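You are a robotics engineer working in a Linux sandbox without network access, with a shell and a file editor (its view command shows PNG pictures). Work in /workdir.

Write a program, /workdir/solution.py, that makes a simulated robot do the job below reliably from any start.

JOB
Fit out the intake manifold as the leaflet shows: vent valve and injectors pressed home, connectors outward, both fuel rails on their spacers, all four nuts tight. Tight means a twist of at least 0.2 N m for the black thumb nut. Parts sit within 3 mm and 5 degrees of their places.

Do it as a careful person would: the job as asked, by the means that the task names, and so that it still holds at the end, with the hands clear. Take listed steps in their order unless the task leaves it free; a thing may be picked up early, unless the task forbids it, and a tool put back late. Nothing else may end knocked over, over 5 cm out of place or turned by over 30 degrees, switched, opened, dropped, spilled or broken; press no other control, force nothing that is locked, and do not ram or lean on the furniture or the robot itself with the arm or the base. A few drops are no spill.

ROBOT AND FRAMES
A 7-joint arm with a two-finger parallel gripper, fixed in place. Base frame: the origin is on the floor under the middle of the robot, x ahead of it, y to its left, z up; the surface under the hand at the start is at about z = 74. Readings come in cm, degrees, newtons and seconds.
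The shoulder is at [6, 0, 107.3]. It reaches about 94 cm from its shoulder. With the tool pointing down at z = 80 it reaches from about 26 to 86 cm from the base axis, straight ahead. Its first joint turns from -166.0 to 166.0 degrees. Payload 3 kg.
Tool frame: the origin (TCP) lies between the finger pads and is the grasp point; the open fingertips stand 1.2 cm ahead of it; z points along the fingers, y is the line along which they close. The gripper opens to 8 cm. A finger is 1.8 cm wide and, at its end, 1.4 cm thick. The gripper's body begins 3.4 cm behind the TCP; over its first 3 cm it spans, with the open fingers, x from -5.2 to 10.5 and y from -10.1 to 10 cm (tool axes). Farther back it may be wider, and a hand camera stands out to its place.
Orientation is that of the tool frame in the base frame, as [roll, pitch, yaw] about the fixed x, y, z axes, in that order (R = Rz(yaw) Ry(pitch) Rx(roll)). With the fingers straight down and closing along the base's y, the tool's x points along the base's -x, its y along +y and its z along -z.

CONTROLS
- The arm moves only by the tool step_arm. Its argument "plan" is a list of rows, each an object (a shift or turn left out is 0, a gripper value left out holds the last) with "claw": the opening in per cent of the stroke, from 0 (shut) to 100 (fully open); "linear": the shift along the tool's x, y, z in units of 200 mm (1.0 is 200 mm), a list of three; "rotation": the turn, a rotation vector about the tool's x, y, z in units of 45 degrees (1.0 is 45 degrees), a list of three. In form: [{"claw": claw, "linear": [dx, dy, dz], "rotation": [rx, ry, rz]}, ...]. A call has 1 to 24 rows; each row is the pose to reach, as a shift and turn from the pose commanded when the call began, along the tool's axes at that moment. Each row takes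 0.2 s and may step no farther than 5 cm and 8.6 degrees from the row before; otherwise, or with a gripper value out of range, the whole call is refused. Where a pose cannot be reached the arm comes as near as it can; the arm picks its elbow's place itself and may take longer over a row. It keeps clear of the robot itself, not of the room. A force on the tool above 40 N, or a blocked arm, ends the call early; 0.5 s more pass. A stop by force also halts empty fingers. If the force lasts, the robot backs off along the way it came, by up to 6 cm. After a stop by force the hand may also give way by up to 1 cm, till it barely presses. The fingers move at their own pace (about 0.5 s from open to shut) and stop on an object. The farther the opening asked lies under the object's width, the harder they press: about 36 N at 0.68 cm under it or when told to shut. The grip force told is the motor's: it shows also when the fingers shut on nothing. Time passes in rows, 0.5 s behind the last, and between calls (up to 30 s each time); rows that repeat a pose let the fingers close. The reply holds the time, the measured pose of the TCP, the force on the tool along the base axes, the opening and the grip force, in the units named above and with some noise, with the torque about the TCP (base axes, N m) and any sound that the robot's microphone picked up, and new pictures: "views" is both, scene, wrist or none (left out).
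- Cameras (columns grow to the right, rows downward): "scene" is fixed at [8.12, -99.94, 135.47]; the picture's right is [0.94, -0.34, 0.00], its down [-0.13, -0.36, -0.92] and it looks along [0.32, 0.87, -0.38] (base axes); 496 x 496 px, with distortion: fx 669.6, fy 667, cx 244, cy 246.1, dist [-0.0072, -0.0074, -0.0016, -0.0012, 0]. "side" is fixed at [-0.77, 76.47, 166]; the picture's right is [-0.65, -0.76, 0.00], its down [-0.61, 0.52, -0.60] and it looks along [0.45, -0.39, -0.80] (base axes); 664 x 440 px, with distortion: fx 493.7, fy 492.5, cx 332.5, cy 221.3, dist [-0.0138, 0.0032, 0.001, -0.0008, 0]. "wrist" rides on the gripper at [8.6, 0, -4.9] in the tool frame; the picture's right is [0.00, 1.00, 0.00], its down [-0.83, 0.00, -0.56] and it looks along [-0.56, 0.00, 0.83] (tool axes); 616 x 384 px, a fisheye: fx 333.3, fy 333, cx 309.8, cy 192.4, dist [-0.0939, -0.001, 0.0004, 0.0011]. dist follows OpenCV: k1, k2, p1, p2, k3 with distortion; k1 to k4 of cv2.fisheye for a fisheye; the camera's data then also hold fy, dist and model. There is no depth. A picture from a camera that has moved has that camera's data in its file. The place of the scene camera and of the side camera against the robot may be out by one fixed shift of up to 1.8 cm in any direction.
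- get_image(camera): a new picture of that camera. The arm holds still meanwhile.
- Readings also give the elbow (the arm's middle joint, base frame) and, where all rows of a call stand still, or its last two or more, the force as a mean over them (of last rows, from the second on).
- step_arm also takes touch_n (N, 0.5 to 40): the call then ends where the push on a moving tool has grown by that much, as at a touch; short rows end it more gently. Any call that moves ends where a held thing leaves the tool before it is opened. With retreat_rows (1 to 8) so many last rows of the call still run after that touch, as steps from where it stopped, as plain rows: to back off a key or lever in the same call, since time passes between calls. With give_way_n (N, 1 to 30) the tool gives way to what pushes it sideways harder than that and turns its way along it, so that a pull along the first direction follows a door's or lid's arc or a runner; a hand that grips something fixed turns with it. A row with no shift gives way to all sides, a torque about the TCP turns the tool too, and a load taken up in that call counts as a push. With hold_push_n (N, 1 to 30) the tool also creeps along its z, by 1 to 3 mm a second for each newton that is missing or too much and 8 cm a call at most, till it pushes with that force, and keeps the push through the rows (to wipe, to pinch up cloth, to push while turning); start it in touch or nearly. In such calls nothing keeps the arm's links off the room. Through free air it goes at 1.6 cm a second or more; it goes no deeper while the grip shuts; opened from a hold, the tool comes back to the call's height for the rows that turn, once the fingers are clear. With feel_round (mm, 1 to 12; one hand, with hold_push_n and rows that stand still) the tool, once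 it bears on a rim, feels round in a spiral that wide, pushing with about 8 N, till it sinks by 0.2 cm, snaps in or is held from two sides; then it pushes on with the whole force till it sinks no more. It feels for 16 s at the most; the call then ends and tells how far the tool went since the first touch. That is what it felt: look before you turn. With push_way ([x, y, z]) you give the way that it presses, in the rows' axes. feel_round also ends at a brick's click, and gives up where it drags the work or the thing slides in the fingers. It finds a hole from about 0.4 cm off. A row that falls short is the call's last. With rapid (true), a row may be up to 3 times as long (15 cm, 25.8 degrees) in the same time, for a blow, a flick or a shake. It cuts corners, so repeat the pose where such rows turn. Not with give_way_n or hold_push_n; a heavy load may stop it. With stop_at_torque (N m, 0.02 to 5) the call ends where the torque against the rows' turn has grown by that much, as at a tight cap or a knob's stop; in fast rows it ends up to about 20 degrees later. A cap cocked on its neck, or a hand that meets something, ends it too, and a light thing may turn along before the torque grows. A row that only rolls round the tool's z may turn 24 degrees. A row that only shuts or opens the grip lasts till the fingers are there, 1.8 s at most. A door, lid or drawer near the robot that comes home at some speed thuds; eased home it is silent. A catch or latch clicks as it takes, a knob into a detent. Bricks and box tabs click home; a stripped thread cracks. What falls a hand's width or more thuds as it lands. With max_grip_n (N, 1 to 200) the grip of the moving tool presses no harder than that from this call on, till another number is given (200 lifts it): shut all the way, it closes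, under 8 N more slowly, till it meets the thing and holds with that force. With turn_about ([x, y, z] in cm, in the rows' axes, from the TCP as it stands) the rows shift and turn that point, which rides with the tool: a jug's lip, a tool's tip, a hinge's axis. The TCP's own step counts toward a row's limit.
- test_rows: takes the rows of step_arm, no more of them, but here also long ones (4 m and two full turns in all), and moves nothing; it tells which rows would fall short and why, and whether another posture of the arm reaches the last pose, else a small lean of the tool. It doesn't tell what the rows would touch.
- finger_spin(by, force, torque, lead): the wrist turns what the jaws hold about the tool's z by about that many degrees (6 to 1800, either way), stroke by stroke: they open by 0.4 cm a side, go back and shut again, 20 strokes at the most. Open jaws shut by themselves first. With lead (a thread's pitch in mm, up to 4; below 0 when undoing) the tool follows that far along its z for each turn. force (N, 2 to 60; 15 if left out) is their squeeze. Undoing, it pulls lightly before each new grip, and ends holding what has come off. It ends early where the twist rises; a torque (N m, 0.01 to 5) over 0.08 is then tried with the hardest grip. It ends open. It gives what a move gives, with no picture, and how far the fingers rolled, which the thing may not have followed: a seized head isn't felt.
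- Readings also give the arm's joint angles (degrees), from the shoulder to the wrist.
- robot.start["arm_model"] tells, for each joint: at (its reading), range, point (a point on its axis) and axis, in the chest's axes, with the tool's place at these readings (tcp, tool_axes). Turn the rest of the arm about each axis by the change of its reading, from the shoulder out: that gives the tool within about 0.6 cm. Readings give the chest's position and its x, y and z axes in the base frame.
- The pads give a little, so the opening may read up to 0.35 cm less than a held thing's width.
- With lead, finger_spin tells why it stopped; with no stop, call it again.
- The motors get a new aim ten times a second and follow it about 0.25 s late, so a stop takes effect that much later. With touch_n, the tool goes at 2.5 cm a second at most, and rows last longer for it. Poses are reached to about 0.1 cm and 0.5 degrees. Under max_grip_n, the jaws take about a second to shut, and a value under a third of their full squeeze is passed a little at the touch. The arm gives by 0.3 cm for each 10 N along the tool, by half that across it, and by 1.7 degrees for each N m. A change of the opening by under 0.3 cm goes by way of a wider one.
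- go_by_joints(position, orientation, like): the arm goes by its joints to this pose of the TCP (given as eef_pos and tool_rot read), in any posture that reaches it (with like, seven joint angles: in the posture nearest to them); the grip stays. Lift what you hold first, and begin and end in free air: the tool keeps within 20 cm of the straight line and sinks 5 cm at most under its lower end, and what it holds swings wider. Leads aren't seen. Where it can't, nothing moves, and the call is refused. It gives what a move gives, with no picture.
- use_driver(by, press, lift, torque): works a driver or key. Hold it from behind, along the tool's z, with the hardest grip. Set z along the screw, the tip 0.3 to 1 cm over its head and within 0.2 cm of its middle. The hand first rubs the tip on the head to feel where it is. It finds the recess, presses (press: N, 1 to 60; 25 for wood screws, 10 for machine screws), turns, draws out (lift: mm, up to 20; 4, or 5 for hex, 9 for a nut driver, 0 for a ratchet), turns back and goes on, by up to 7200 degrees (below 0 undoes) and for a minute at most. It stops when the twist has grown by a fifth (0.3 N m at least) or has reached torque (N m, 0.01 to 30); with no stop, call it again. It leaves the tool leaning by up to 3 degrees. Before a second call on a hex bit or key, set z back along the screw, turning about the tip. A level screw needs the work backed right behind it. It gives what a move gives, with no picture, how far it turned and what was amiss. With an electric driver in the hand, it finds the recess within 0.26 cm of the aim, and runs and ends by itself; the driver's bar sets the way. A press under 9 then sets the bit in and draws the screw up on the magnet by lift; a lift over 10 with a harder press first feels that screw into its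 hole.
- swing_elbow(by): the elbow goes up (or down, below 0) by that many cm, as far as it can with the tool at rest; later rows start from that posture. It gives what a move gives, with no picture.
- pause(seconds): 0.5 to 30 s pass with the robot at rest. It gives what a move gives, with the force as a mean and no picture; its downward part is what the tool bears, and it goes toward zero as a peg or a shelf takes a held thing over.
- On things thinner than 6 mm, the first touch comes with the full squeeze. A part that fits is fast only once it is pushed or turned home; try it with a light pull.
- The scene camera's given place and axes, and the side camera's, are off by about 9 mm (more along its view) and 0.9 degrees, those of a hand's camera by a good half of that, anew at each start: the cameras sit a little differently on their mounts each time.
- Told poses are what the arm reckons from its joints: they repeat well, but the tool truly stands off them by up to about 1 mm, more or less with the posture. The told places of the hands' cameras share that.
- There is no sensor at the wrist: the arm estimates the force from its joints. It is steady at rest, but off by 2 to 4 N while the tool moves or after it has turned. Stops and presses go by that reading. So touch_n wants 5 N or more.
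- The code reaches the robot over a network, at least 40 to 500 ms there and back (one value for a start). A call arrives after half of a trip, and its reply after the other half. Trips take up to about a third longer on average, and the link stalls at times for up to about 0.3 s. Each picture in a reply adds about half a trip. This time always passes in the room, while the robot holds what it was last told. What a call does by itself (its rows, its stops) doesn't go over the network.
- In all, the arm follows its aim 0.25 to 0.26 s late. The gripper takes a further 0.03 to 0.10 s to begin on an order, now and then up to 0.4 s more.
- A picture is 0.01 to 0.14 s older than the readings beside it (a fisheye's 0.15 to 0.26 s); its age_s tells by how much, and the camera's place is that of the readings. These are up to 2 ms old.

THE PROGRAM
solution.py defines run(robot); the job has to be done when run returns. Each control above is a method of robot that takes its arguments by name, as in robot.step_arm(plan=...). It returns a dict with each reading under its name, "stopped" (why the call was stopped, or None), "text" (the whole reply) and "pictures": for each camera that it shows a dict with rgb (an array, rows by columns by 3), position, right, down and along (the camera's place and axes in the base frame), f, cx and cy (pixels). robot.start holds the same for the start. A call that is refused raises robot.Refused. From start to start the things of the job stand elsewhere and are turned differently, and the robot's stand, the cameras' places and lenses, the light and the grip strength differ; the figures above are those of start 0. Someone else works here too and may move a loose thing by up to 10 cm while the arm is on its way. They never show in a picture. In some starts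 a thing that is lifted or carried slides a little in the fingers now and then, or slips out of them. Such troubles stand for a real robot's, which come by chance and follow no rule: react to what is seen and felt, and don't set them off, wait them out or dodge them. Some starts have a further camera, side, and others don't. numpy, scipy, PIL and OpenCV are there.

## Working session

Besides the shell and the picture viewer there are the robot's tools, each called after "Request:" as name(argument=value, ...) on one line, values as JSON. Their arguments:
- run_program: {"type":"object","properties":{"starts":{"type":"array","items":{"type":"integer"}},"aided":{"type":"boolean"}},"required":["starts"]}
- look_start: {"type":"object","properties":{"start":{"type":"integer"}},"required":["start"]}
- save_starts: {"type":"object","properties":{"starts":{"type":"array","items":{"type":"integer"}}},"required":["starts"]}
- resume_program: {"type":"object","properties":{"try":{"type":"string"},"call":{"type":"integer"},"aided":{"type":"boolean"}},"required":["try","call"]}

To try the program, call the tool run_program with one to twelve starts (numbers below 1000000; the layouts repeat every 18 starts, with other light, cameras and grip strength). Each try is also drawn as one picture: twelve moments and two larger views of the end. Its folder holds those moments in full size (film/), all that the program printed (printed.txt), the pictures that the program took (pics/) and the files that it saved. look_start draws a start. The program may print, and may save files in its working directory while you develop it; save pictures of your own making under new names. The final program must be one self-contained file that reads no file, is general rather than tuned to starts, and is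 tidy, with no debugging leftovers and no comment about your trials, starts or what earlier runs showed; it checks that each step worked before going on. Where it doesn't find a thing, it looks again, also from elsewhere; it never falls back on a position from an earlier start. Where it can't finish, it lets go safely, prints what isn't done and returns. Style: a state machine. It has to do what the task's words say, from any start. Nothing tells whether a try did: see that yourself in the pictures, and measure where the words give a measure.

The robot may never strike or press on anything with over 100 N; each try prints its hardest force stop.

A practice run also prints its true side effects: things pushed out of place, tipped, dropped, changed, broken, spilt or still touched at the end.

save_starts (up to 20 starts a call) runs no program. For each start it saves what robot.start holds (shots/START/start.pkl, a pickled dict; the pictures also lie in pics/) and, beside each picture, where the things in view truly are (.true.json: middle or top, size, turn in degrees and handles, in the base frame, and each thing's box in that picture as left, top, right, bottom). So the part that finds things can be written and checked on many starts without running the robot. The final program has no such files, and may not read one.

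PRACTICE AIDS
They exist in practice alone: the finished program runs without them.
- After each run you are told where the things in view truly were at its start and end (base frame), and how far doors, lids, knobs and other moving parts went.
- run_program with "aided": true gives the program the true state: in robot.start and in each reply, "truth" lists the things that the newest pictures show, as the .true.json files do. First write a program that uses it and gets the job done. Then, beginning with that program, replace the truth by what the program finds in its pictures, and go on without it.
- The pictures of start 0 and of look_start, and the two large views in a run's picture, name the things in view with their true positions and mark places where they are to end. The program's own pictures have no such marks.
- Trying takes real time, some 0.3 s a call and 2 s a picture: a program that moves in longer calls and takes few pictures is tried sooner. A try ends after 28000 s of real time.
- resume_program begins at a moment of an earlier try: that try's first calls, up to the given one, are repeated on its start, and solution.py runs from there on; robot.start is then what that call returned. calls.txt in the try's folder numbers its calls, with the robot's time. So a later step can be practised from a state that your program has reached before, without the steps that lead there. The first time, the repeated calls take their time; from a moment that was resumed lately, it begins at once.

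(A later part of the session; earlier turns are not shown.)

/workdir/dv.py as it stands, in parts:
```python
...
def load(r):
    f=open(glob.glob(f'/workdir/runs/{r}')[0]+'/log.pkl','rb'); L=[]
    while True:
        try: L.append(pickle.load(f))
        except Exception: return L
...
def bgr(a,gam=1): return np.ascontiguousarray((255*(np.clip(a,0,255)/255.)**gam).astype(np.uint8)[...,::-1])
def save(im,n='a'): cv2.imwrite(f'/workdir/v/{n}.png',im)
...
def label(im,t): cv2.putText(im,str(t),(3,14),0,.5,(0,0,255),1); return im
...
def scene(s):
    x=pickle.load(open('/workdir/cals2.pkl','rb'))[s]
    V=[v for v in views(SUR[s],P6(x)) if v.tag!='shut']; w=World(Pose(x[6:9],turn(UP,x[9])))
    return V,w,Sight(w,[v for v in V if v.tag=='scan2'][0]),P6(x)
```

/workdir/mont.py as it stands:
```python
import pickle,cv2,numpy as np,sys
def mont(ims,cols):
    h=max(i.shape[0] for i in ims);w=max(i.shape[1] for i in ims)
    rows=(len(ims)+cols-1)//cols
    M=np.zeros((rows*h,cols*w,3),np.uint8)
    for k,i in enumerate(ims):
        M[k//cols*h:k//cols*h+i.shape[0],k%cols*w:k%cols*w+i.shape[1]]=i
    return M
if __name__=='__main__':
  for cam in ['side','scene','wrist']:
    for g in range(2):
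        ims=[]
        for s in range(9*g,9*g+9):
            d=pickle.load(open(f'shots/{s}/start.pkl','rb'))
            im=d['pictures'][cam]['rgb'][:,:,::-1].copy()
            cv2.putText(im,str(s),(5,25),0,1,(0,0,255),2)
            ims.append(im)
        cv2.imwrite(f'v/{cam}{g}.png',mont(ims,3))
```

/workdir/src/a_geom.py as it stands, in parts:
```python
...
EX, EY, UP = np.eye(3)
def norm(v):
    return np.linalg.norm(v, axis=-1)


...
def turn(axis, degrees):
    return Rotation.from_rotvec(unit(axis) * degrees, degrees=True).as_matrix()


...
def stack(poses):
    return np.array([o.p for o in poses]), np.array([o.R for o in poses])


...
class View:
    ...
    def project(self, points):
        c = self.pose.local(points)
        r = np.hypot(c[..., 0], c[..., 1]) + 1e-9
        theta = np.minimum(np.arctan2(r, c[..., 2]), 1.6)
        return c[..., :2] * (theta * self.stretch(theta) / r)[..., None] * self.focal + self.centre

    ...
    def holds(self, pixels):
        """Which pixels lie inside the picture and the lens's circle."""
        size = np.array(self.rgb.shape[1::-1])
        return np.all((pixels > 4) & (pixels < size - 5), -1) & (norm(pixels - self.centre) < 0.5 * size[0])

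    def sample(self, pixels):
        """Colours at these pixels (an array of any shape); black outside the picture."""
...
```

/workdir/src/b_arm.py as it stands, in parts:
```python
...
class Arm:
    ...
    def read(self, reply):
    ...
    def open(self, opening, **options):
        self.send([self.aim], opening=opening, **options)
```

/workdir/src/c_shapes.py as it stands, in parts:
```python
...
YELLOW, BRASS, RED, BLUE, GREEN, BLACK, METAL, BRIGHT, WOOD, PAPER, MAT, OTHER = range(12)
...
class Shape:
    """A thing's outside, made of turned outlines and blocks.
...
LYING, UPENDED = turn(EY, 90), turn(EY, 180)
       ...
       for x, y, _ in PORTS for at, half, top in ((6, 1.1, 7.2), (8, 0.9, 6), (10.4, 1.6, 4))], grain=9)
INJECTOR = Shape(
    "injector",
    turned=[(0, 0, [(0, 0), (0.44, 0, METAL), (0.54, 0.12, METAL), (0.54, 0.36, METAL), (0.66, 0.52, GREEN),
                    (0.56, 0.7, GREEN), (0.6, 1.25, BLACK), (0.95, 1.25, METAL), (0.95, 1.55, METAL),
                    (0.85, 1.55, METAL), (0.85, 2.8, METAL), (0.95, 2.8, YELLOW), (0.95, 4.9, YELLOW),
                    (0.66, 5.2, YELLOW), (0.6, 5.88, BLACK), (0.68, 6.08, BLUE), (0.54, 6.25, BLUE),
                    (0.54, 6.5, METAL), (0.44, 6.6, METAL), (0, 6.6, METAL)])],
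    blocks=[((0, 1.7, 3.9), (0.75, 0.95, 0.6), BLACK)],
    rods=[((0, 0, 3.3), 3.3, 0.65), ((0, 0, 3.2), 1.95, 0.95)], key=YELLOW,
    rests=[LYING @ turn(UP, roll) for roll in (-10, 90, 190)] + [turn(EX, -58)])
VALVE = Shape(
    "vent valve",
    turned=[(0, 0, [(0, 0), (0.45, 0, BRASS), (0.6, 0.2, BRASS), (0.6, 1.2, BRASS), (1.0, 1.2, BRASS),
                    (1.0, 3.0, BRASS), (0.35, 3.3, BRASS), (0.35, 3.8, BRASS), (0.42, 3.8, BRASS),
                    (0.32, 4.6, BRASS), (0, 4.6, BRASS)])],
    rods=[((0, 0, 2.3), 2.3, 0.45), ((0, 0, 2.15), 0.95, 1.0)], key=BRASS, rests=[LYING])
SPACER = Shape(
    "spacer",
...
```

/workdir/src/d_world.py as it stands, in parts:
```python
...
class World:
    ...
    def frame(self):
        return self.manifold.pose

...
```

```bash
cd /workdir && cat src/e_vision.py ex/find.py dv.py
```

```text
# ----------------------------------------------------------------------------- vision

FREE = (0.6, 0.6, 0.6, 20, 20, 20)       # how far a pose may be off: cm along, degrees about x, y, z
RESTING = (0.6, 0.6, 0.03, 0.5, 0.5, 20)


class Sight:
    """Fits shapes to pictures, by the colours within their outlines and the edges along them."""

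    def __init__(self, world, view):
        self.world = world
        grey = np.median(self.spread(view, range(-17, 18, 2), (-3.9, -1.2, 1.2, 3.9), LEDGE[2]), 0)
        mat = np.median(self.spread(view, range(-25, 26), (-17, -15.5, 17, 19), 0), 0)
        self.gain = (90 * grey[1] / mat[1] / grey).astype(np.float32)

    def spread(self, view, xs, ys, z):
        points = self.world.frame([(x, y, z) for x in xs for y in ys])
        return view.sample(view.project(points[self.world.shows(view, points)]))

    def materials(self, view, points):
        return evidence(view.sample(view.project(points)) * self.gain)

    def edges(self, shape, pose, view, reach, skipped):
        """Outline points in sight, each with its normal in the picture, the way to its edge, and a weight."""
        eye = pose.local(view.pose.p)
        points, along = shape.outline(eye)
        keep = self.world.shows(view, pose(points), skipped)
        points, along = points[keep], along[keep]
        aside = 0.02 * unit(np.cross(along, points - eye))
        (near, before), (far, behind) = (shape.cast(eye, unit(points + side * aside - eye)) for side in (-1, 1))
        keep = (before != behind) & (abs(np.minimum(near, far) - norm(points - eye)) < 0.3)
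        points, aside, before, behind = pose(points[keep]), aside[keep] @ pose.R.T, before[keep], behind[keep]
        if not len(points):
            return points, np.zeros((0, 2)), np.zeros(0), np.zeros(0)
        pixels = view.project(points)
        normals = unit(view.project(points + 0.01 * along[keep] @ pose.R.T) - pixels) @ [[0, 1], [-1, 0]]
        normals *= np.sign(np.sum(normals * (view.project(points + aside) - pixels), 1))[:, None]
        span = np.maximum(2.0, reach * view.focal[0] / norm(points - view.pose.p))
        offsets = np.arange(-int(2 * span.max()) - 5, int(2 * span.max()) + 6) / 2
        lines = pixels[:, None] + offsets[:, None] * normals[:, None]
        beside = (normals @ [[0, 1], [-1, 0]])[:, None]
        rgb = cv2.GaussianBlur((view.sample(lines + 0.6 * beside) + view.sample(lines - 0.6 * beside)) / 2 * self.gain, (5, 1), 1)
        looks, row = evidence(rgb), np.arange(len(points))
        lean = looks[row, :, before] - looks[row, :, behind]
        step = np.clip(lean[:, 1:-9] - lean[:, 9:-1], 0, 0.6) / 0.6
        slope = norm(rgb[:, 5:-3] - rgb[:, 3:-5])
        left, mid, right, offsets = slope[:, :-2], slope[:, 1:-1], slope[:, 2:], offsets[5:-5]
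        merit = step * mid / (mid + 4) * ((mid >= left) & (mid > right))
        k = np.argmax(merit * np.maximum(0, 1 - 0.6 * (offsets / span[:, None]) ** 2), 1)
        left, mid, right = left[row, k], mid[row, k], right[row, k]
        fine = np.clip((left - right) / (left - 2 * mid + right - 1e-6), -1, 1) / 4
        return points, normals, offsets[k] + fine, merit[row, k]

    def equations(self, shape, pose, view, reach, skipped):
        """How each edge's miss (pixels) shrinks with a shift of its point; the misses; the weights."""
        points, normals, miss, weight = self.edges(shape, pose, view, reach, skipped)
        moved = view.project(points[:, None] + 0.01 * np.eye(3)) - view.project(points)[:, None]
        return points, np.sum(moved * normals[:, None], 2) / 0.01, miss, weight

    @staticmethod
    def solve(J, miss, weight, gone, give):
        """A step that explains the misses, heedless of stray edges, with gone so far and give in all."""
        step, stiff = np.zeros(J.shape[1]), 3 / np.square(give)
        wide = max(1.0, np.sqrt(np.sum(weight * miss ** 2) / (weight.sum() + 1e-9)))
        for scale in np.geomspace(1.5 * wide, 0.6 * wide ** 0.7, 6):
            w = weight / (1 + ((miss - J @ step) / scale) ** 2)
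            step = np.linalg.solve(J.T @ (J * w[:, None]) + np.diag(stiff), J.T @ (w * miss) - stiff * gone)
        return step

    def fit(self, shape, pose, views, give, skipped=(), axes=np.eye(3), reaches=(0.5, 0.3, 0.15, 0.1)):
        """The pose nearby at which the shape's outline lies on the pictures' edges."""
        gone = np.zeros(6)
        for reach in reaches:
            found = [self.equations(shape, pose, view, reach, skipped) for view in views]
            points, pull, miss, weight = (np.concatenate(column) for column in zip(*found))
            middle = pose(shape.middle)
            J = np.c_[pull @ axes, np.radians(np.cross(points - middle, pull)) @ axes]
            step = self.solve(J, miss, weight, gone, give)
            gone += step
            pose = pose.turned(turn(axes @ step[3:], norm(step[3:])), middle).shifted(axes @ step[:3])
        return pose

    def calibrate(self, views, mount):
        """Fits the manifold's frame and the camera's mount together. Returns the mount."""
        world, gone = self.world, np.zeros(12)
        give = (2, 2, 2, 0.01, 0.01, 5, 1, 1, 1, 1, 1, 1)
        for reach in (0.5, 0.3, 0.2, 0.1, 0.1):
            rows = []
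            for view in views:
                points, pull, miss, weight = self.equations(MANIFOLD, world.frame, view, reach, [world.manifold])
                rows.append((np.c_[pull, np.radians(np.cross(points - world.frame.p, pull)), -pull @ view.pose.R,
                                   -np.radians(np.cross(points - view.pose.p, pull)) @ view.pose.R], miss, weight))
            step = self.solve(*(np.concatenate(column) for column in zip(*rows)), gone, give)
            gone += step
            world.manifold.pose = world.casting.pose = Pose(world.frame.p + step[:3], turn(UP, step[5]) @ world.frame.R)
            mount = mount @ Pose(step[6:9], turn(step[9:], norm(step[9:])))
            for view in views:
                view.remount(mount)
        return mount

    def match(self, shape, pose, views, skipped=()):
        """How well the pictures bear out a pose, from 0 to 1, and in how many whole pictures' worth it shows."""
        total, shown = 0.0, 1e-6
        for view in views:
            eye = pose.local(view.pose.p)
            skin = shape.skin[np.sum(unit(eye - shape.skin[:, :3]) * shape.skin[:, 3:6], 1) > 0.3, :3]
            seen = self.world.shows(view, pose(skin), skipped)
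            if seen.sum() > 3:
                material = shape.cast(eye, unit(skin[seen] - eye))[1]
                inside = self.materials(view, pose(skin[seen]))[np.arange(seen.sum()), material].mean()
                _, _, miss, weight = self.edges(shape, pose, view, 0.15, skipped)
                slack = max(1.0, 0.07 * view.focal[0] / norm(eye - shape.middle))
                along = np.sum(np.minimum(1, 2 * weight) / (1 + (miss / slack) ** 4)) / (len(miss) + 1)
                total, shown = total + seen.mean() * np.sqrt(inside * along), shown + seen.mean()
        return total / shown, shown

    def glance(self, shape, poses, views, skipped=()):
        """A rough match for many poses about one place."""
        p, R = stack(poses)
        skin = shape.skin[::len(shape.skin) // 110 + 1]
        points = p[:, None] + skin[:, :3] @ np.swapaxes(R, 1, 2)
        normals = skin[:, 3:6] @ np.swapaxes(R, 1, 2)
        total = weight = 1e-6
        for view in views:
            pixels = view.project(points)
            low = np.maximum(0, pixels.min((0, 1)).astype(int))
            high = np.maximum(low, pixels.max((0, 1)).astype(int)) + 2
            looks = evidence(view.rgb[low[1]:high[1], low[0]:high[0]] * self.gain)
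            if looks.size:
                x, y = np.moveaxis(np.clip(np.round(pixels - low).astype(int), 0, np.array(looks.shape[1::-1]) - 1), -1, 0)
                facing = ramp(np.sum(unit(view.pose.p - p)[:, None] * normals, 2), 0.1, 0.7) * view.holds(pixels)
                total = total + np.sum(facing * looks[y, x, skin[:, 6].astype(int)], 1)
                weight = weight + facing.sum(1)
        return total / weight


BENCH_Z = 74.0
PORTS = np.array([[u, v, 6.5] for v in (-10.2, 10.2) for u in (-16.65, -5.55, 5.55, 16.65)])
VENT = np.array([6.0, 0.0, 10.5])

def overhead(view, centre, half, cell):
    s = np.arange(-round(half / cell), round(half / cell) + 1) * cell
    points = centre + s[None, :, None] * EX + s[:, None, None] * EY
    return view.sample(view.project(points)), points

def ring_response(rgb, cell):
    grey = cv2.GaussianBlur(rgb.min(2), (0, 0), 0.12 / cell)
    hole = cv2.GaussianBlur(rgb.max(2), (0, 0), 0.2 / cell)
    rim = np.sort([np.roll(grey, np.round(d[1::-1] * 0.95 / cell).astype(int), (0, 1)) for d in circle(12)], 0)[2]
    return (rim - hole) / (rim + hole + 30)

def find_manifold(view):
    z = BENCH_Z + PORTS[0, 2]
    eye = view.pose.p
    rgb, points = overhead(view, view.at_height(view.centre, z), 60, 0.2)
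    r = ring_response(rgb, 0.2)
    peaks = (r == maximum_filter(r, 9)) & (r > 0.1)
    spots = points[peaks][np.argsort(-r[peaks])[:45]]
    spots = (spots[:, 0] - eye[0]) + 1j * (spots[:, 1] - eye[1])
    model = PORTS[:, 0] + 1j * PORTS[:, 1]
    best = (0, None)
    for a, b in itertools.permutations(spots, 2):
        for i, j in ((0, 6), (1, 7), (2, 4), (3, 5), (0, 3)):
            k = (b - a) / (model[j] - model[i])
            if abs(abs(k) - 1) < 0.12:
                gaps = np.abs((a + k * (model - model[i]))[:, None] - spots)
                score = np.sum(np.maximum(0, 1 - (gaps.min(1) / 1.0) ** 2))
                if score > best[0]:
                    best = (score, gaps.min(1) < 1.0, gaps.argmin(1))
    if best[0] < 4.6:
        return None
    _, seen, which = best
    k, c = np.linalg.lstsq(np.c_[model[seen], np.ones(seen.sum())], spots[which[seen]], rcond=None)[0]
    origin = eye + np.array([c.real, c.imag, z - eye[2]]) / abs(k) - PORTS[0, 2] * UP
    poses = [Pose(origin, turn(UP, np.degrees(np.angle(k)) + half)) for half in (0, 180)]
    sc=[ring_response(overhead(view, o(VENT), 2.0, 0.1)[0], 0.1)[12:-12, 12:-12].max() for o in poses]
    print('manifold',round(best[0],1),origin.round(1),np.round(sc,2),file=LOG)
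    return poses[int(np.argmax(sc))]
"""dev helpers: load logs as Views using the src modules"""
import sys,glob,pickle,types,os,cv2,numpy as np
from mont import mont
np.set_printoptions(precision=2,suppress=True,linewidth=170)
S=types.ModuleType('S'); sys.modules['S']=S; S.LOG=sys.stdout
for f in sorted(glob.glob('/workdir/src/*.py')): exec(compile(open(f).read(),f,'exec'),S.__dict__)
globals().update({k:v for k,v in S.__dict__.items() if not k.startswith('__')})
def load(r):
    f=open(glob.glob(f'/workdir/runs/{r}')[0]+'/log.pkl','rb'); L=[]
    while True:
        try: L.append(pickle.load(f))
        except Exception: return L
def toolpose(o): return Pose(o['eef_pos'],Rotation.from_euler('xyz',o['tool_rot'],degrees=True).as_matrix())
def views(r,mount=None):
    out=[]
    for o in (load(r) if isinstance(r,str) else r):
        if 'wrist' in o.get('pictures',{}):
            v=View(o['pictures']['wrist'],toolpose(o),o['finger_gap'],mount or Pose()); v.tag=o['tag']; v.o=o; v.n=o.get('n'); out.append(v)
    return out
def bgr(a,gam=1): return np.ascontiguousarray((255*(np.clip(a,0,255)/255.)**gam).astype(np.uint8)[...,::-1])
def save(im,n='a'): cv2.imwrite(f'/workdir/v/{n}.png',im)
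def plane(v,c,w,h,res,ex,ey,grid=0,gam=0.7):
    u=(np.arange(int(w/res)+1)*res-w/2); t=(np.arange(int(h/res)+1)*res-h/2)
    im=bgr(v.sample(v.project(np.array(c)+u[None,:,None]*np.array(ex)+t[:,None,None]*np.array(ey))),gam)
    if grid:
        for a in np.arange(-int(w/2/grid),int(w/2/grid)+1)*grid:
            for b in np.arange(-int(h/2/grid),int(h/2/grid)+1)*grid:
                cv2.circle(im,(int(round((a+w/2)/res)),int(round((b+h/2)/res))),2 if a==0 or b==0 else 1,(255,0,255),-1)
    return im
def label(im,t): cv2.putText(im,str(t),(3,14),0,.5,(0,0,255),1); return im
SUR={int(d.split('start')[1]):os.path.basename(d) for d in glob.glob('/workdir/runs/00[56]_start*')}
SUR=dict(sorted(SUR.items()))
def P6(x): return Pose(x[:3],Rotation.from_rotvec(x[3:6],degrees=True).as_matrix())
def survey(s):
    x=pickle.load(open('/workdir/cals.pkl','rb'))[s]
    return views(SUR[s],P6(x)),Pose(x[6:9],turn(UP,x[9]))
def overlay(si,shape,pose,v,skipped=(),size=300,half=None,gam=.75,im=None):
    pts,n,miss,w=si.edges(shape,pose,v,0.15,skipped); u=v.project(pts); c=v.project(pose(shape.middle))
    half=half or max(20,1.15*abs(v.project(pose(shape.points))-c).max()); k=size/2/half
    A=np.array([[k,0,size/2-k*c[0]],[0,k,size/2-k*c[1]]])
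    im=cv2.warpAffine(bgr(v.rgb*si.gain,gam),A,(size,size),flags=cv2.INTER_CUBIC)
    for p,m,ww in zip(u@A[:,:2].T+A[:,2],miss,w): cv2.circle(im,(int(p[0]*16),int(p[1]*16)),12,(255,0,255) if ww>.3 and abs(m)<1.5 else (0,0,255),-1,cv2.LINE_AA,4)
    return im
def scene(s):
    x=pickle.load(open('/workdir/cals2.pkl','rb'))[s]
    V=[v for v in views(SUR[s],P6(x)) if v.tag!='shut']; w=World(Pose(x[6:9],turn(UP,x[9])))
    return V,w,Sight(w,[v for v in V if v.tag=='scan2'][0]),P6(x)
```

```bash
cd /workdir && cat ex/dev.py ex/e3.py ex/e5.py tr.py mont.py g9.py; ls start0/pics runs
```

```text
import pickle, time as _time, sys as _sys
LOG=open('log.txt','w',buffering=1)
class Rec:
    def __init__(s,robot):
        s.r=robot; s.start=robot.start; s.Refused=robot.Refused; s.f=open('log.pkl','wb'); s.n=0; s.tag=''; s.t0=_time.time(); s.last=robot.start; s.truth=robot.start.get('truth')
        pickle.dump(dict(robot.start,tag='start',n=0),s.f)
    def __getattr__(s,name):
        fn=getattr(s.r,name)
        def call(**a):
            t=_time.time(); o=fn(**a); s.n+=1
            if o.get('truth'): s.truth=o['truth']
            if 'eef_pos' in o: s.last=o
            d=dict(o,tag=s.tag,n=s.n,call=name,args=a)
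            for k in ('eef_pos','tool_rot','finger_gap','joint angles'): d.setdefault(k,s.last[k])
            pickle.dump(d,s.f); s.f.flush()
            x={k:v for k,v in a.items() if k not in('plan','views','position','orientation','like')}
            if 'eef_pos' in o:
                print('  #%d %s%s%s %s t=%.0f/%.0f(%.1f) p=%s F=%s gap=%.2f/%.0f %s'%(s.n,'' if name=='step_arm' else name,len(a.get('plan',[])) or '','P' if o.get('pictures') else '',x or '',o['time_s'],_time.time()-s.t0,_time.time()-t,o['eef_pos'],o['wrist_force'],o['finger_gap'],o['grip_force'],(o['stopped'] or '')[:70]),
                 {k:v for k,v in o.items() if k not in KN and not k.startswith('stopped')} or '',file=LOG)
            else: print('  #%d %s %s'%(s.n,name,o['text'][:200] if name!='get_image' else ''),file=LOG)
            return o
        return call
KN=['stopped', 'text', 'time_s', 'eef_pos', 'tool_rot', 'wrist_force', 'torque', 'finger_gap', 'grip_force', 'joint angles', 'elbow', "joints allow a turn about the tool's z of", 'chest position', 'chest axes', 'truth', 'pictures', 'tag','mean force']
def jpath(arm,goal):
    q,st=arm.chain.inverse([goal])
    if not np.isfinite(st[0]): print('unreachable',goal.p,q,file=LOG); return None
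    p,R,_,_=arm.chain.forward(np.linspace(arm.joints,q[0],30)[1:-1])
    z=np.linspace(arm.aim.p[2],goal.p[2],30)[1:-1]; p[:,2]=np.maximum(p[:,2],z)
    arm.want=q[0]
    return [Pose(a,b) for a,b in zip(p,R)]+[goal]
def go(arm,goal,**kw):
    path=jpath(arm,goal)
    if path:
        arm.glide(path,**kw); print('    q',arm.joints,arm.want.round(0),np.round(goal.apart(arm.pose),2),file=LOG)
    return path
def tru(robot,name,near):
    l=[t for t in robot.truth or [] if name in t['name']]
    if l:
        t=min(l,key=lambda t:norm(np.array(t['centre'])-near)); print('    truth',t['name'],t['centre'],t['yaw'],t['tilt'],t['foot_top_z'],file=LOG); return np.array(t['centre'])
def run(robot):
    robot=Rec(robot); arm=Arm(robot); sh=arm.chain.shoulder
    h0=heading(arm.pose.p-sh)
    for az in sorted([0,40,-40],key=lambda a:abs(a-h0)):
        t=level(sh)+turn(UP,az)@EX*50+BENCH_Z*UP
        robot.tag='scan'; go(arm,viewpoint(t,50,az,15),look=True,rest=1)
        M=find_manifold(arm.view)
        if M: break
    else: return
    robot.tag='scan2'; go(arm,viewpoint(M.p,46,heading(M.p-sh),10),look=True,rest=1); M=find_manifold(arm.view) or M
    c=M([0,0,6.5]); az=heading(c-sh); fw=heading(M.R[:,1])
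    if M.R[:,1]@(c-sh)<0: print('FLIPPED',file=LOG); M=M@Pose(R=turn(UP,180)); fw=heading(M.R[:,1])
    for i,(yaw,lean,d) in enumerate([(az-80,25,34),(az+85,25,34),(az+165,15,36),(fw,45,32)]):
        robot.tag='cal%d'%i; go(arm,viewpoint(c,d,yaw,lean),look=True,rest=1)
    for i,(u,v) in enumerate([(-12,-12),(-35,-5),(-28,22),(0,20),(28,22),(38,-5),(14,-12)]):
        t=M([u,v,0]); r=norm(level(t-sh))
        for lean in (8,15,25,35,45):
            robot.tag='sur%d'%i
            if go(arm,viewpoint(t,38,heading(t-sh),lean),look=True,rest=1): break
    robot.tag='shut'; arm.grip(look=True)
import os
def run(robot):
    robot=Rec(robot); arm=Arm(robot); s=int(os.getcwd().split('start')[-1])
    def T(t): robot.tag=t; print(t,file=LOG)
    M={0:Pose([50.95,24.13,0],turn(UP,-90)),1:Pose([40.15,38.88,0],turn(UP,-45)),5:Pose([50.91,28.26,0],turn(UP,-45))}[s%18]
    def Q(u,v,z,yaw,tilt=0): return M@Pose([u,v,z],hand_down(yaw)@turn(EY,tilt))
    def descend(P,z0,z1,dz,F):
        for z in np.arange(z0,z1,-dz):
            arm.move(Pose([*P.p[:2],z],P.R),rest=2)
            if norm(arm.force)>F: break
    if s%18==1:
        R=hand_down(45); c=np.array([76.48,17.22,0])
        T('v0'); go(arm,viewpoint(c+76*UP,14,-10,55),look=True,rest=1)
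        go(arm,Pose(c+95*UP,R),opening=3.6); T('v1'); arm.move(Pose(c+80*UP,R),look=True,rest=1)
        T('v2'); arm.move(Pose(c+77.2*UP,R),look=True,touch_n=7)
        T('v3'); arm.grip(15); arm.move(Pose(c+95*UP,R),look=True,max_grip_n=200)
        go(arm,Q(6,0,95,90)); T('v4'); arm.move(Q(6,0,88.6,90),look=True,rest=2,step=2)
        descend(Q(6,0,88.6,90),87.8,84.5,0.15,30)
        T('v5'); arm.open(3.6,look=True); arm.move(Q(6,0,93,90))
        T('v7'); go(arm,viewpoint(M([6,0,85]),17,45,55),look=True,rest=1)
        T('touch'); go(arm,Q(18,0,95,180),opening=0)
        for u in (18,19.5,20,20.3):
            arm.move(Q(u,0,85.3,180)); descend(Q(u,0,0,180),84.6,83,0.15,7); arm.move(Q(u,0,85.3,180))
        arm.move(Q(22,0,85.3,180),Q(22,0,82,180))
        for u in np.arange(21,19.5,-.1):
            arm.move(Q(u,0,82,180),rest=2); print('u',M.local(arm.pose.p),file=LOG)
            if norm(arm.force)>8: break
        arm.move(Q(21.2,0,82,180)); T('body'); arm.move(Q(21.2,0,79,180),touch_n=7,look=True)
        arm.move(Q(22,0,93,180))
        T('edge'); go(arm,viewpoint(M([19.6,0,83]),22,45,50),opening=8,look=True,rest=1)
    elif s%18==0:
        top=turn(UP,19)@EX; g=np.array([33.5,28.7,75.35])+0.6*top; flip=180*(s==36); R=hand_down(19-flip)
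        if flip: top=turn(UP,-90)@EX; g=np.array([34.0,56.7,75.35])+0.6*top; R=hand_down(90)
        go(arm,Pose(g+20*UP,R),opening=5); arm.move(Pose(g+3*UP,R)); T('i0'); arm.move(Pose(g,R),touch_n=7); arm.grip(10)
        def see(): tru(robot,'inj',arm.pose.p)
        arm.move(Pose(g+20*UP,R)); go(arm,Q(21.3,0,95,180-flip)); T('i1'); arm.move(Q(21.3,0,85.5,180-flip),look=True,rest=1); see()
        arm.grip(3)
        for z in (83,80.2):
            T('p%.1f'%z); arm.move(Q(21.3,0,z,180-flip),touch_n=8,look=True,rest=2); see()
        arm.grip(10); arm.move(Q(22.5,0,81,180-flip),Q(23,0,92,180-flip)); go(arm,Q(23,0,92,flip)); T('s0'); arm.move(Q(23,0,86.4,flip),look=True,rest=1); see()
        arm.grip(3)
        for u in (20.6,):
            T('s%.1f'%u); arm.move(Q(u,0,86.4,flip),touch_n=8,look=True,rest=2); see()
        arm.grip(200); arm.move(Q(22,0,86.5,flip),Q(22,0,95,flip))
        yaw=180; sg=-1 if flip else 1
        go(arm,Q(-5.59,sg*11.05,95,yaw)); T('o'); arm.move(Q(-5.59,sg*11.05,85.5,yaw),look=True,rest=2); c=tru(robot,'inj',arm.pose.p)
        P=arm.aim.shifted(level(M([-5.59,sg*11.05,0])-c)); T('o2'); arm.move(P,look=True,rest=2)
        descend(P,84.7,82,0.2,30); T('in'); arm.picture(); see()
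        T('rel'); arm.open(4.6,look=True); see(); arm.grip(200); arm.aim=arm.pose
        for a in (4,8,12,0):
            arm.move(Pose([*P.p[:2],arm.aim.p[2]],P.R).turned(turn(UP,a),M([-5.59,sg*10.2,0])),rest=2); print('torque',arm.torque,file=LOG)
            if a==12: T('tw'); arm.picture(); see()
        for k in range(6): arm.move(arm.aim.shifted(0.2*UP),rest=2)
        T('pulled'); arm.picture(); see()
        descend(P,arm.aim.p[2],82.3,0.4,25); arm.open(4.6); arm.move(arm.aim.shifted(10*UP))
        T('done'); go(arm,viewpoint(M([-5.59,sg*10.2,82]),20,-90,45),look=True,rest=1); see()
    else:
        c=M.local([66.5,10.8,75.45]); g=Q(c[0]-0.3,c[1],c[2],0,-15)
        if g.axis@M.R[:,0]>0: g=Q(c[0]-0.3,c[1],c[2],0,15)
        g=Q(c[0]+0.6,c[1],76.0,180,15)
        if g.axis@M.R[:,0]>0: g=Q(c[0]+0.6,c[1],76.0,180,-15)
        g=g.shifted(-0.35*UP); g=g.turned(turn(M.R[:,1],8),g.p); print(M.R.T@g.axis,file=LOG)
        def see(): tru(robot,'spacer',arm.pose.p)
        go(arm,g.shifted(20*UP),opening=3); T('s0'); arm.move(g.shifted(8*UP)); arm.move(g,touch_n=7,look=True); arm.grip(8)
        arm.move(g.shifted(18*UP)); go(arm,Q(21.25,0,93,180)); T('s1'); arm.move(Q(21.25,0,86,180),look=True,rest=1); see(); arm.grip(3)
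        for z in (83,80.2):
            T('p%.1f'%z); arm.move(Q(21.25,0,z,180),touch_n=8,look=True,rest=2); see()
        arm.grip(15); T('up'); arm.move(Q(22,0,81,180),Q(22,0,92,180),look=True,rest=1); see()
import json,glob
def truth(s):
    out={}
    for f in glob.glob(f'shots/{s}/pics/*.true.json'):
        for t in json.load(open(f))['things']:
            out[(t['name'],tuple(t['centre']))]=t
    return sorted(out.values(),key=lambda t:t['name'])
if __name__=='__main__':
  for s in range(18):
    print('start',s)
    d={}
    for t in truth(s):
        d.setdefault(t['name'],[]).append(t)
    for n,l in d.items():
        if 'inj' in n or 'fuel rail' in n: print('  ',n[5:9],' '.join('(%.0f,%.0f,%.1f y%d t%d)'%(*t['centre'],t['yaw'],t['tilt']) for t in l))
        else: print('  ',n,' '.join('(%.0f,%.0f,%.1f%s)'%(*t['centre'],' t%d'%t['tilt'] if t['tilt'] else '') for t in l))
  print({t['name']:t['size'] for s in range(18) for t in truth(s)})
import pickle,cv2,numpy as np,sys
def mont(ims,cols):
    h=max(i.shape[0] for i in ims);w=max(i.shape[1] for i in ims)
    rows=(len(ims)+cols-1)//cols
    M=np.zeros((rows*h,cols*w,3),np.uint8)
    for k,i in enumerate(ims):
        M[k//cols*h:k//cols*h+i.shape[0],k%cols*w:k%cols*w+i.shape[1]]=i
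    return M
if __name__=='__main__':
  for cam in ['side','scene','wrist']:
    for g in range(2):
        ims=[]
        for s in range(9*g,9*g+9):
            d=pickle.load(open(f'shots/{s}/start.pkl','rb'))
            im=d['pictures'][cam]['rgb'][:,:,::-1].copy()
            cv2.putText(im,str(s),(5,25),0,1,(0,0,255),2)
            ims.append(im)
        cv2.imwrite(f'v/{cam}{g}.png',mont(ims,3))
from dv import *
names='pitch row top ventu venttop studu studrow studtop ro rc rb depth rs vb'.split(); H=0; B=0
for s in SUR:
    V,w,si,m=scene(s); m=si.calibrate(V,m); rows=[]
    for v in V:
        P,pull,miss,wt=si.equations(MANIFOLD,w.frame,v,.1,[w.manifold]); L=w.frame.local(P); g=pull@w.frame.R
        C=np.r_[PORTS,[VENT],POSTS]; k=norm(L[:,None,:2]-C[:,:2]).argmin(1); d=level(L-C[k]); r=norm(d); gr=np.sum(g*unit(d),1); po=k<8; ve=k==8; st=k>8
        E=np.c_[po*g[:,0]*C[k,0]/PITCH,po*g[:,1]*np.sign(C[k,1]),po*g[:,2],ve*g[:,0],ve*g[:,2],st*g[:,0]*np.sign(C[k,0]),st*g[:,1]*np.sign(C[k,1]),st*(L[:,2]>STUD_TOP-.12)*g[:,2],
          ~st*(r>1.05)*gr,~st*(abs(r-.87)<.1)*gr+1e-3*np.random.randn(len(r)),~st*(r<.76)*gr,~st*(r<.76)*g[:,2],st*gr,ve*(r<.76)*gr]
        J=np.c_[pull[:,:2],np.radians(np.cross(P-w.frame.p,pull))[:,2],-pull@v.pose.R,-np.radians(np.cross(P-v.pose.p,pull))@v.pose.R]
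        rows.append((np.c_[E,J],miss+pull[:,2]*(w.bench-74),wt*~(st&(L[:,2]<9.75))/(1+(miss/.8)**2)))
    J,e,wt=(np.concatenate(c) for c in zip(*rows)); A=J.T@(J*wt[:,None]); b=J.T@(wt*e); n=len(names)
    K=A[:n,n:]@np.linalg.inv(A[n:,n:]); h=A[:n,:n]-K@A[n:,:n]; bb=b[:n]-K@b[n:]; H=H+h; B=B+bb
    if s<6: print(s,np.linalg.solve(h,bb))
print(dict(zip(names,np.linalg.solve(H,B).round(3).tolist())))
runs:
002_start0
003_start0
005_start0
005_start2
006_start1
006_start10
006_start11
006_start12
006_start14
006_start3
006_start4
006_start5
006_start6
006_start7
006_start8
006_start9
007_start0
007_start18
008_start1
008_start18
008_start36
008_start5
009_start18
009_start36
009_start5
010_start0
010_start18
010_start36
010_start54
011_start0
011_start18
011_start36

start0/pics:
000_scene.json
000_scene.png
000_side.json
000_side.png
000_wrist.json
000_wrist.png
```

View /workdir/start0/pics/000_side.png

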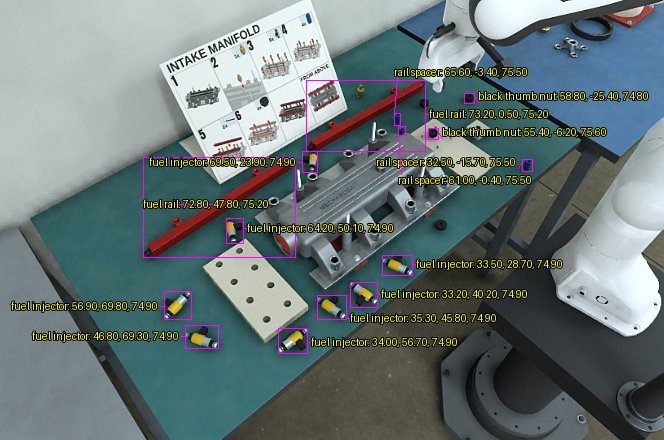

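```bash
cd /workdir && python3 - <<'E'
import re
s=open('src/c_shapes.py').read()
a=s.index('INJECTOR = Shape('); b=s.index('SPACER = Shape(')
s=s[:a]+'''INJECTOR = Shape(
    "injector",
    turned=[(0, 0, [(0, 0), (0.44, 0, METAL), (0.54, 0.12, METAL), (0.54, 0.35, METAL), (0.67, 0.52, GREEN),
                    (0.56, 0.7, GREEN), (0.62, 0.8, METAL), (0.62, 1.38, BLACK), (0.95, 1.38, METAL),
                    (0.95, 1.68, METAL), (0.85, 1.68, METAL), (0.85, 2.9, METAL), (0.95, 2.9, YELLOW),
                    (0.95, 4.9, YELLOW), (0.65, 5.22, YELLOW), (0.62, 5.92, BLACK), (0.67, 6.1, BLUE),
                    (0.54, 6.27, BLUE), (0.54, 6.5, METAL), (0.44, 6.6, METAL), (0, 6.6, METAL)])],
    blocks=[((0, 1.7, 3.95), (0.68, 0.93, 0.57), BLACK)],
    rods=[((0, 0, 3.3), 3.3, 0.65), ((0, 0, 3.25), 1.9, 0.95)], key=YELLOW,
    rests=[LYING @ turn(UP, roll) for roll in (-10, 90, 190)] + [turn(EX, -58)])
VALVE = Shape(
    "vent valve",
    turned=[(0, 0, [(0, 0), (0.5, 0, BRASS), (0.55, 0.1, BRASS), (0.55, 1.08, BRASS), (0.98, 1.08, BRASS),
                    (0.98, 2.7, BRASS), (0.4, 3.08, BRASS), (0.4, 3.58, BRASS), (0.49, 3.58, BRASS),
                    (0.35, 4.17, BRASS), (0, 4.17, BRASS)])],
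    rods=[((0, 0, 2.1), 2.1, 0.5), ((0, 0, 1.95), 0.87, 1.0)], key=BRASS, rests=[LYING])
'''+s[b:]
open('src/c_shapes.py','w').write(s)
E
python3 tr.py | cut -c1-420
cat > g11.py <<'E'
from dv import *
import sys
def mosaic(V,w,si,z,cell=0.2,U=(-66,66),W=(-30,48)):
    u=np.arange(*U,cell); v=np.arange(*W,cell)[::-1]
    P=w.frame(np.stack(np.broadcast_arrays(u[None],v[:,None],z),-1)); best=np.full(P.shape[:2],1e9); im=np.zeros(P.shape,np.float32)
    for x in V:
        px=x.project(P); d=P-x.pose.p; c=np.where(x.holds(px)&~((px[...,1]>190)&(abs(abs(px[...,0]-x.centre[0])-190)<110)),norm(d[...,:2])/-d[...,2],1e9); m=c<best
        im[m]=x.sample(px[m])*si.gain; best[m]=c[m]
    return im
if __name__=='__main__':
    ims=[]
    for s in map(int,sys.argv[1:]):
        V,w,si,m=scene(s); ims.append(label(bgr(mosaic(V,w,si,1.0),.8),s))
    save(mont(ims,2))
E
python3 g11.py 0 1 2 6 11 14
```

```text
start 0
   black thumb nut (55,-6,75.6) (59,-25,74.8)
   inje (33,40,74.9 y-81 t90) (34,57,74.9 y0 t90) (35,46,74.9 y102 t90) (57,70,74.9 y-165 t90) (34,29,74.9 y109 t90) (64,50,74.9 y67 t90) (47,69,74.9 y120 t90) (70,24,74.9 y46 t90)
   rail (73,48,75.2 y-88 t0) (73,0,75.2 y-92 t0)
   rail spacer (54,2,75.5) (66,-3,75.5) (32,-16,75.5) (61,-0,75.5)
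start 1
   black thumb nut (26,29,74.8) (43,10,74.8)
   inje (18,39,74.9 y15 t90) (32,62,76.9 y32 t23) (4,72,74.9 y2 t90) (21,77,74.9 y7 t90) (13,67,74.9 y131 t90) (29,72,74.9 y134 t90) (9,47,74.9 y-53 t90) (41,79,74.9 y-91 t90)
   rail (39,70,75.2 y-45 t0) (74,35,75.2 y-45 t0)
   rail spacer (64,4,75.5) (69,25,74.8 t90) (70,18,75.5) (50,7,75.5)
start 2
   black thumb nut (91,14,74.8) (51,10,74.8) (66,-3,74.8)
   inje (36,68,74.9 y92 t90) (31,61,74.9 y121 t90) (22,49,74.9 y-48 t90) (19,39,74.9 y76 t90) (15,47,74.9 y-104 t90) (33,24,74.9 y111 t90) (46,60,74.9 y94 t90) (20,56,74.9 y82 t90)
   rail (58,60,75.2 y-43 t0) (90,28,75.2 y-46 t0)
   rail spacer (56,4,75.5) (61,3,75.5) (60,-2,75.5)
start 3
   black thumb nut (19,-74,74.8) (27,-67,74.8)
   inje (40,-8,74.9 y77 t90) (56,-15,74.9 y150 t90) (43,-50,74.9 y-49 t90) (59,-23,74.9 y120 t90) (46,-12,74.9 y13 t90) (52,-39,74.9 y154 t90) (68,-45,74.9 y-29 t90) (59,-34,74.9 y-172 t90)
   rail (56,-46,75.2 y-135 t0) (24,-78,75.2 y-136 t0)
   rail spacer (3,-43,75.5) (-12,-65,75.5) (2,-82,75.5) (-10,-56,75.5)
start 4
   black thumb nut (76,24,74.8) (44,10,74.8)
   inje (33,25,74.9 y57 t90) (15,60,74.9 y29 t90) (25,44,74.9 y96 t90) (22,31,74.9 y41 t90) (37,58,74.9 y-177 t90) (54,58,74.9 y-53 t90) (15,40,74.9 y-20 t90) (42,74,74.9 y100 t90)
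   rail (42,60,75.2 y132 t0) (80,30,75.2 y-44 t0)
   rail spacer (54,5,75.5) (69,9,76.3) (39,14,75.5) (73,28,75.5)
start 5
   black thumb nut (75,7,75.6) (40,15,74.8)
   inje (36,23,74.9 y-146 t90) (18,57,74.9 y-30 t90) (16,54,74.9 y-131 t90) (38,58,74.9 y32 t90) (31,65,74.9 y142 t90) (18,37,74.9 y37 t90) (43,56,74.9 y62 t90) (10,48,74.9 y-75 t90)
   rail (43,68,75.2 y-44 t0) (76,29,75.2 y-45 t0)
   rail spacer (63,-7,75.5) (49,5,75.5) (71,-7,75.5) (66,11,74.8 t90)
start 6
   black thumb nut (23,-6,74.8) (22,-17,74.8)
   inje (26,27,74.9 y-174 t90) (24,48,74.9 y65 t90) (20,29,74.9 y67 t90) (33,37,75.5 y-106 t58) (46,57,74.9 y-143 t90) (57,20,74.9 y162 t90) (55,56,74.9 y-73 t90) (49,40,76.8 y-174 t27)
   rail (63,37,75.2 y-91 t0) (61,-8,75.2 y-89 t0)
   rail spacer (56,6,75.5) (55,-21,75.5) (55,11,75.5) (43,-11,76.3)
start 7
   black thumb nut (62,25,75.6) (47,6,74.8)
   inje (-5,69,74.9 y-32 t90) (6,75,74.9 y137 t90) (10,47,74.9 y-179 t90) (12,44,74.9 y157 t90) (18,36,74.9 y-21 t90) (0,52,74.9 y134 t90) (22,77,75.7 y-46 t90) (23,67,75.5 y-20 t58)
   rail (29,77,75.2 y-56 t0) (66,41,75.2 y-45 t0)
   rail spacer (76,45,75.5) (58,30,76.3) (49,62,75.5) (53,6,75.5)
start 8
   black thumb nut (42,8,74.8) (66,-6,75.6)
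   inje (27,47,74.9 y-142 t90) (39,53,74.9 y-175 t90) (20,43,74.9 y143 t90) (35,16,74.9 y74 t90) (18,29,74.9 y87 t90) (55,38,74.9 y-170 t90) (46,44,74.9 y-34 t90) (26,57,74.9 y30 t90)
   rail (54,48,75.2 y-45 t0) (85,16,75.2 y-44 t0)
   rail spacer (88,-3,75.5) (82,9,75.5) (64,28,75.5) (79,14,75.5)
start 9
   black thumb nut (40,14,74.8) (47,8,74.8)
   inje (14,42,74.9 y66 t90) (23,31,74.9 y176 t90) (38,62,74.9 y-114 t90) (17,36,74.9 y21 t90) (12,57,74.9 y117 t90) (21,66,74.9 y153 t90) (48,53,74.9 y51 t90) (46,74,74.9 y42 t90)
   rail (46,63,75.2 y-45 t0) (78,30,75.2 y-45 t0)
   rail spacer (59,39,75.5) (65,18,76.3) (85,31,75.5) (85,12,75.5)
start 10
   black thumb nut (66,-60,74.8) (68,-47,74.8)
   inje (48,24,74.9 y100 t90) (58,22,74.9 y51 t90) (66,3,74.9 y131 t90) (41,15,74.9 y169 t90) (41,1,74.9 y163 t90) (89,7,74.9 y-20 t90) (70,23,74.9 y84 t90) (38,6,74.9 y-5 t90)
   rail (76,9,75.2 y-94 t0) (76,-49,75.2 y-90 t0)
   rail spacer (39,-29,75.5) (45,-54,76.3) (59,-42,75.5) (56,-72,75.5)
start 11
   black thumb nut (30,-58,74.8) (10,-44,74.8)
   inje (84,16,74.9 y-77 t90) (62,16,74.9 y13 t90) (88,7,74.9 y-67 t90) (66,-0,77.3 y-69 t0) (60,8,75.5 y162 t58) (50,-1,74.9 y175 t90) (81,-8,74.9 y-52 t90) (77,22,74.9 y39 t90)
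   rail (86,-16,75.2 y48 t0) (48,-52,75.2 y-134 t0)
   rail spacer (40,-36,75.5) (37,-13,75.5) (19,-26,75.5) (30,-38,76.3)
start 12
   black thumb nut (62,-5,74.8) (53,-5,74.8)
   inje (15,30,74.9 y140 t90) (32,61,74.9 y56 t90) (22,32,76.9 y129 t23) (4,44,74.9 y167 t90) (15,60,74.9 y-130 t90) (7,62,74.9 y117 t90) (14,37,74.9 y-106 t90) (43,54,75.4 y100 t66)
   rail (41,63,75.2 y-47 t0) (77,22,75.2 y138 t0)
   rail spacer (62,15,76.3) (66,-4,75.5) (67,14,76.3) (59,6,76.3)
start 13
   black thumb nut (36,-17,74.8) (64,-34,74.8)
   inje (36,3,74.9 y-178 t90) (33,14,74.9 y1 t90) (66,11,74.9 y63 t90) (34,29,74.9 y12 t90) (62,30,74.9 y-21 t90) (67,4,74.9 y-11 t90) (80,21,74.9 y7 t90) (64,18,74.9 y70 t90)
   rail (72,17,75.2 y-90 t0) (72,-36,75.2 y-91 t0)
   rail spacer (67,-23,75.5) (41,-48,75.5) (47,-28,75.5) (51,-33,76.3)
start 14
   black thumb nut (85,10,74.8) (76,18,74.8)
   inje (32,17,74.9 y160 t90) (10,34,74.9 y-167 t90) (14,49,74.9 y-111 t90) (18,30,74.9 y62 t90) (36,43,76.8 y173 t26) (28,58,74.9 y128 t90) (25,26,74.9 y141 t90) (40,50,74.9 y32 t90)
   rail (48,55,75.2 y-49 t0) (84,20,75.2 y-47 t0)
   rail spacer (73,22,75.5) (54,-4,75.5) (65,4,75.5) (67,8,75.5)
start 15
   black thumb nut (64,-59,74.8) (64,-48,74.8)
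   inje (35,-5,74.9 y166 t90) (45,22,74.9 y-8 t90) (55,22,74.9 y-97 t90) (32,6,74.9 y20 t90) (34,-15,74.9 y-57 t90) (65,2,74.9 y77 t90) (66,-5,74.9 y-40 t90) (66,11,74.9 y-122 t90)
   rail (74,-1,75.2 y-89 t0) (73,-48,75.2 y94 t0)
   rail spacer (36,-33,75.5) (50,-48,76.3) (36,-59,75.5) (33,-41,75.5)
start 16
   black thumb nut (59,0,74.8) (47,8,74.8)
   inje (39,18,74.9 y-90 t90) (50,54,74.9 y118 t90) (32,28,74.9 y-37 t90) (31,23,74.9 y-168 t90) (27,29,75.7 y140 t90) (31,56,74.9 y156 t90) (18,43,74.9 y-45 t90) (57,43,74.9 y-137 t90)
   rail (50,60,75.2 y137 t0) (88,18,75.2 y-49 t0)
   rail spacer (78,-2,76.3) (82,-24,75.5) (67,-11,75.5) (89,-6,75.5)
start 17
   black thumb nut (64,-32,74.8) (60,-38,74.8)
   inje (59,27,74.9 y84 t90) (33,13,75.5 y-172 t58) (32,32,74.9 y71 t90) (64,49,74.9 y39 t90) (53,43,74.9 y112 t90) (83,33,74.9 y-48 t90) (63,37,74.9 y1 t90) (65,27,74.9 y-2 t90)
   rail (72,27,75.2 y-90 t0) (72,-17,75.2 y-91 t0)
   rail spacer (66,-22,75.5) (66,1,75.5) (34,-26,75.5) (66,-27,75.5)
{'black thumb nut': [2.6, 2.6, 1.7], 'fuel injector': [1.9, 3.6, 6.6], 'fuel rail': [42.2, 4.5, 2.4], 'rail spacer': [1.6, 1.6, 3.0]}
```

View /workdir/v/a.png

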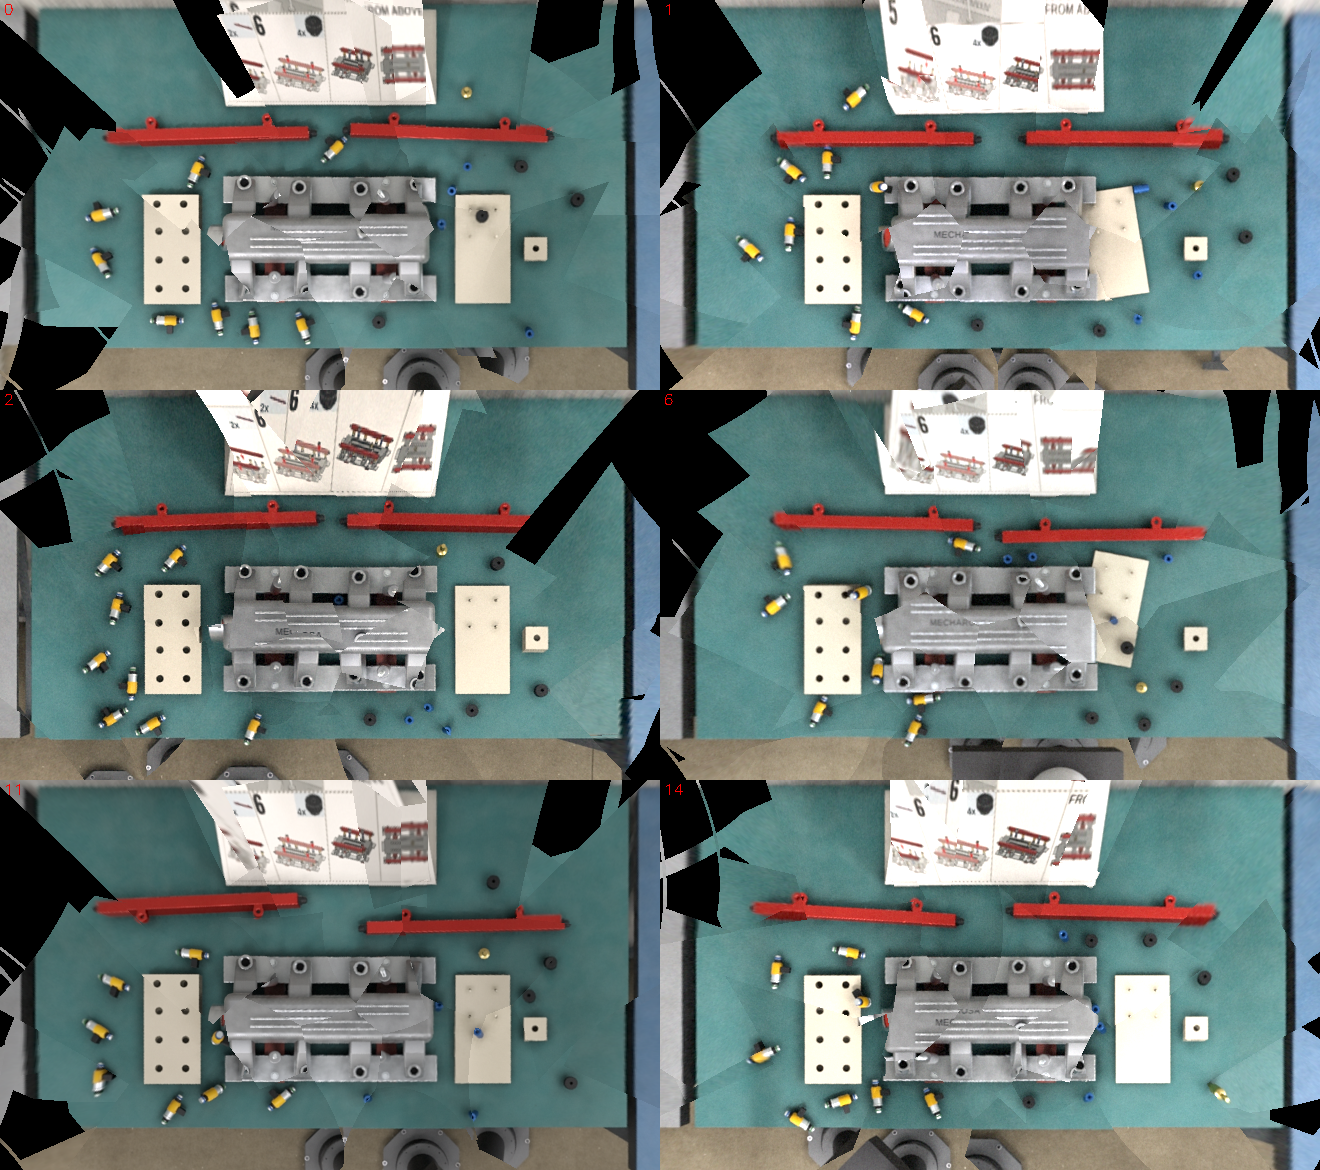

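```bash
cd /workdir && cat > g12.py <<'E'
from dv import *
V,w,si,m=scene(2)
print([v.tag for v in V])
d=pickle.load(open('shots/0/start.pkl','rb'))
ims=[label(bgr(v.rgb*si.gain,.8),v.tag) for v in V if v.tag in('cal0','cal1','sur3','sur4','sur2')]
sc=d['pictures']['scene']['rgb'][...,::-1]
ims.append(cv2.resize(np.ascontiguousarray(sc[130:322,188:496]),None,fx=2,fy=2))
save(mont(ims,2))
E
python3 g12.py
```

```text
['start', 'scan', 'scan2', 'cal0', 'cal1', 'cal2', 'cal3', 'sur0', 'sur1', 'sur2', 'sur3', 'sur4', 'sur5', 'sur6']
```

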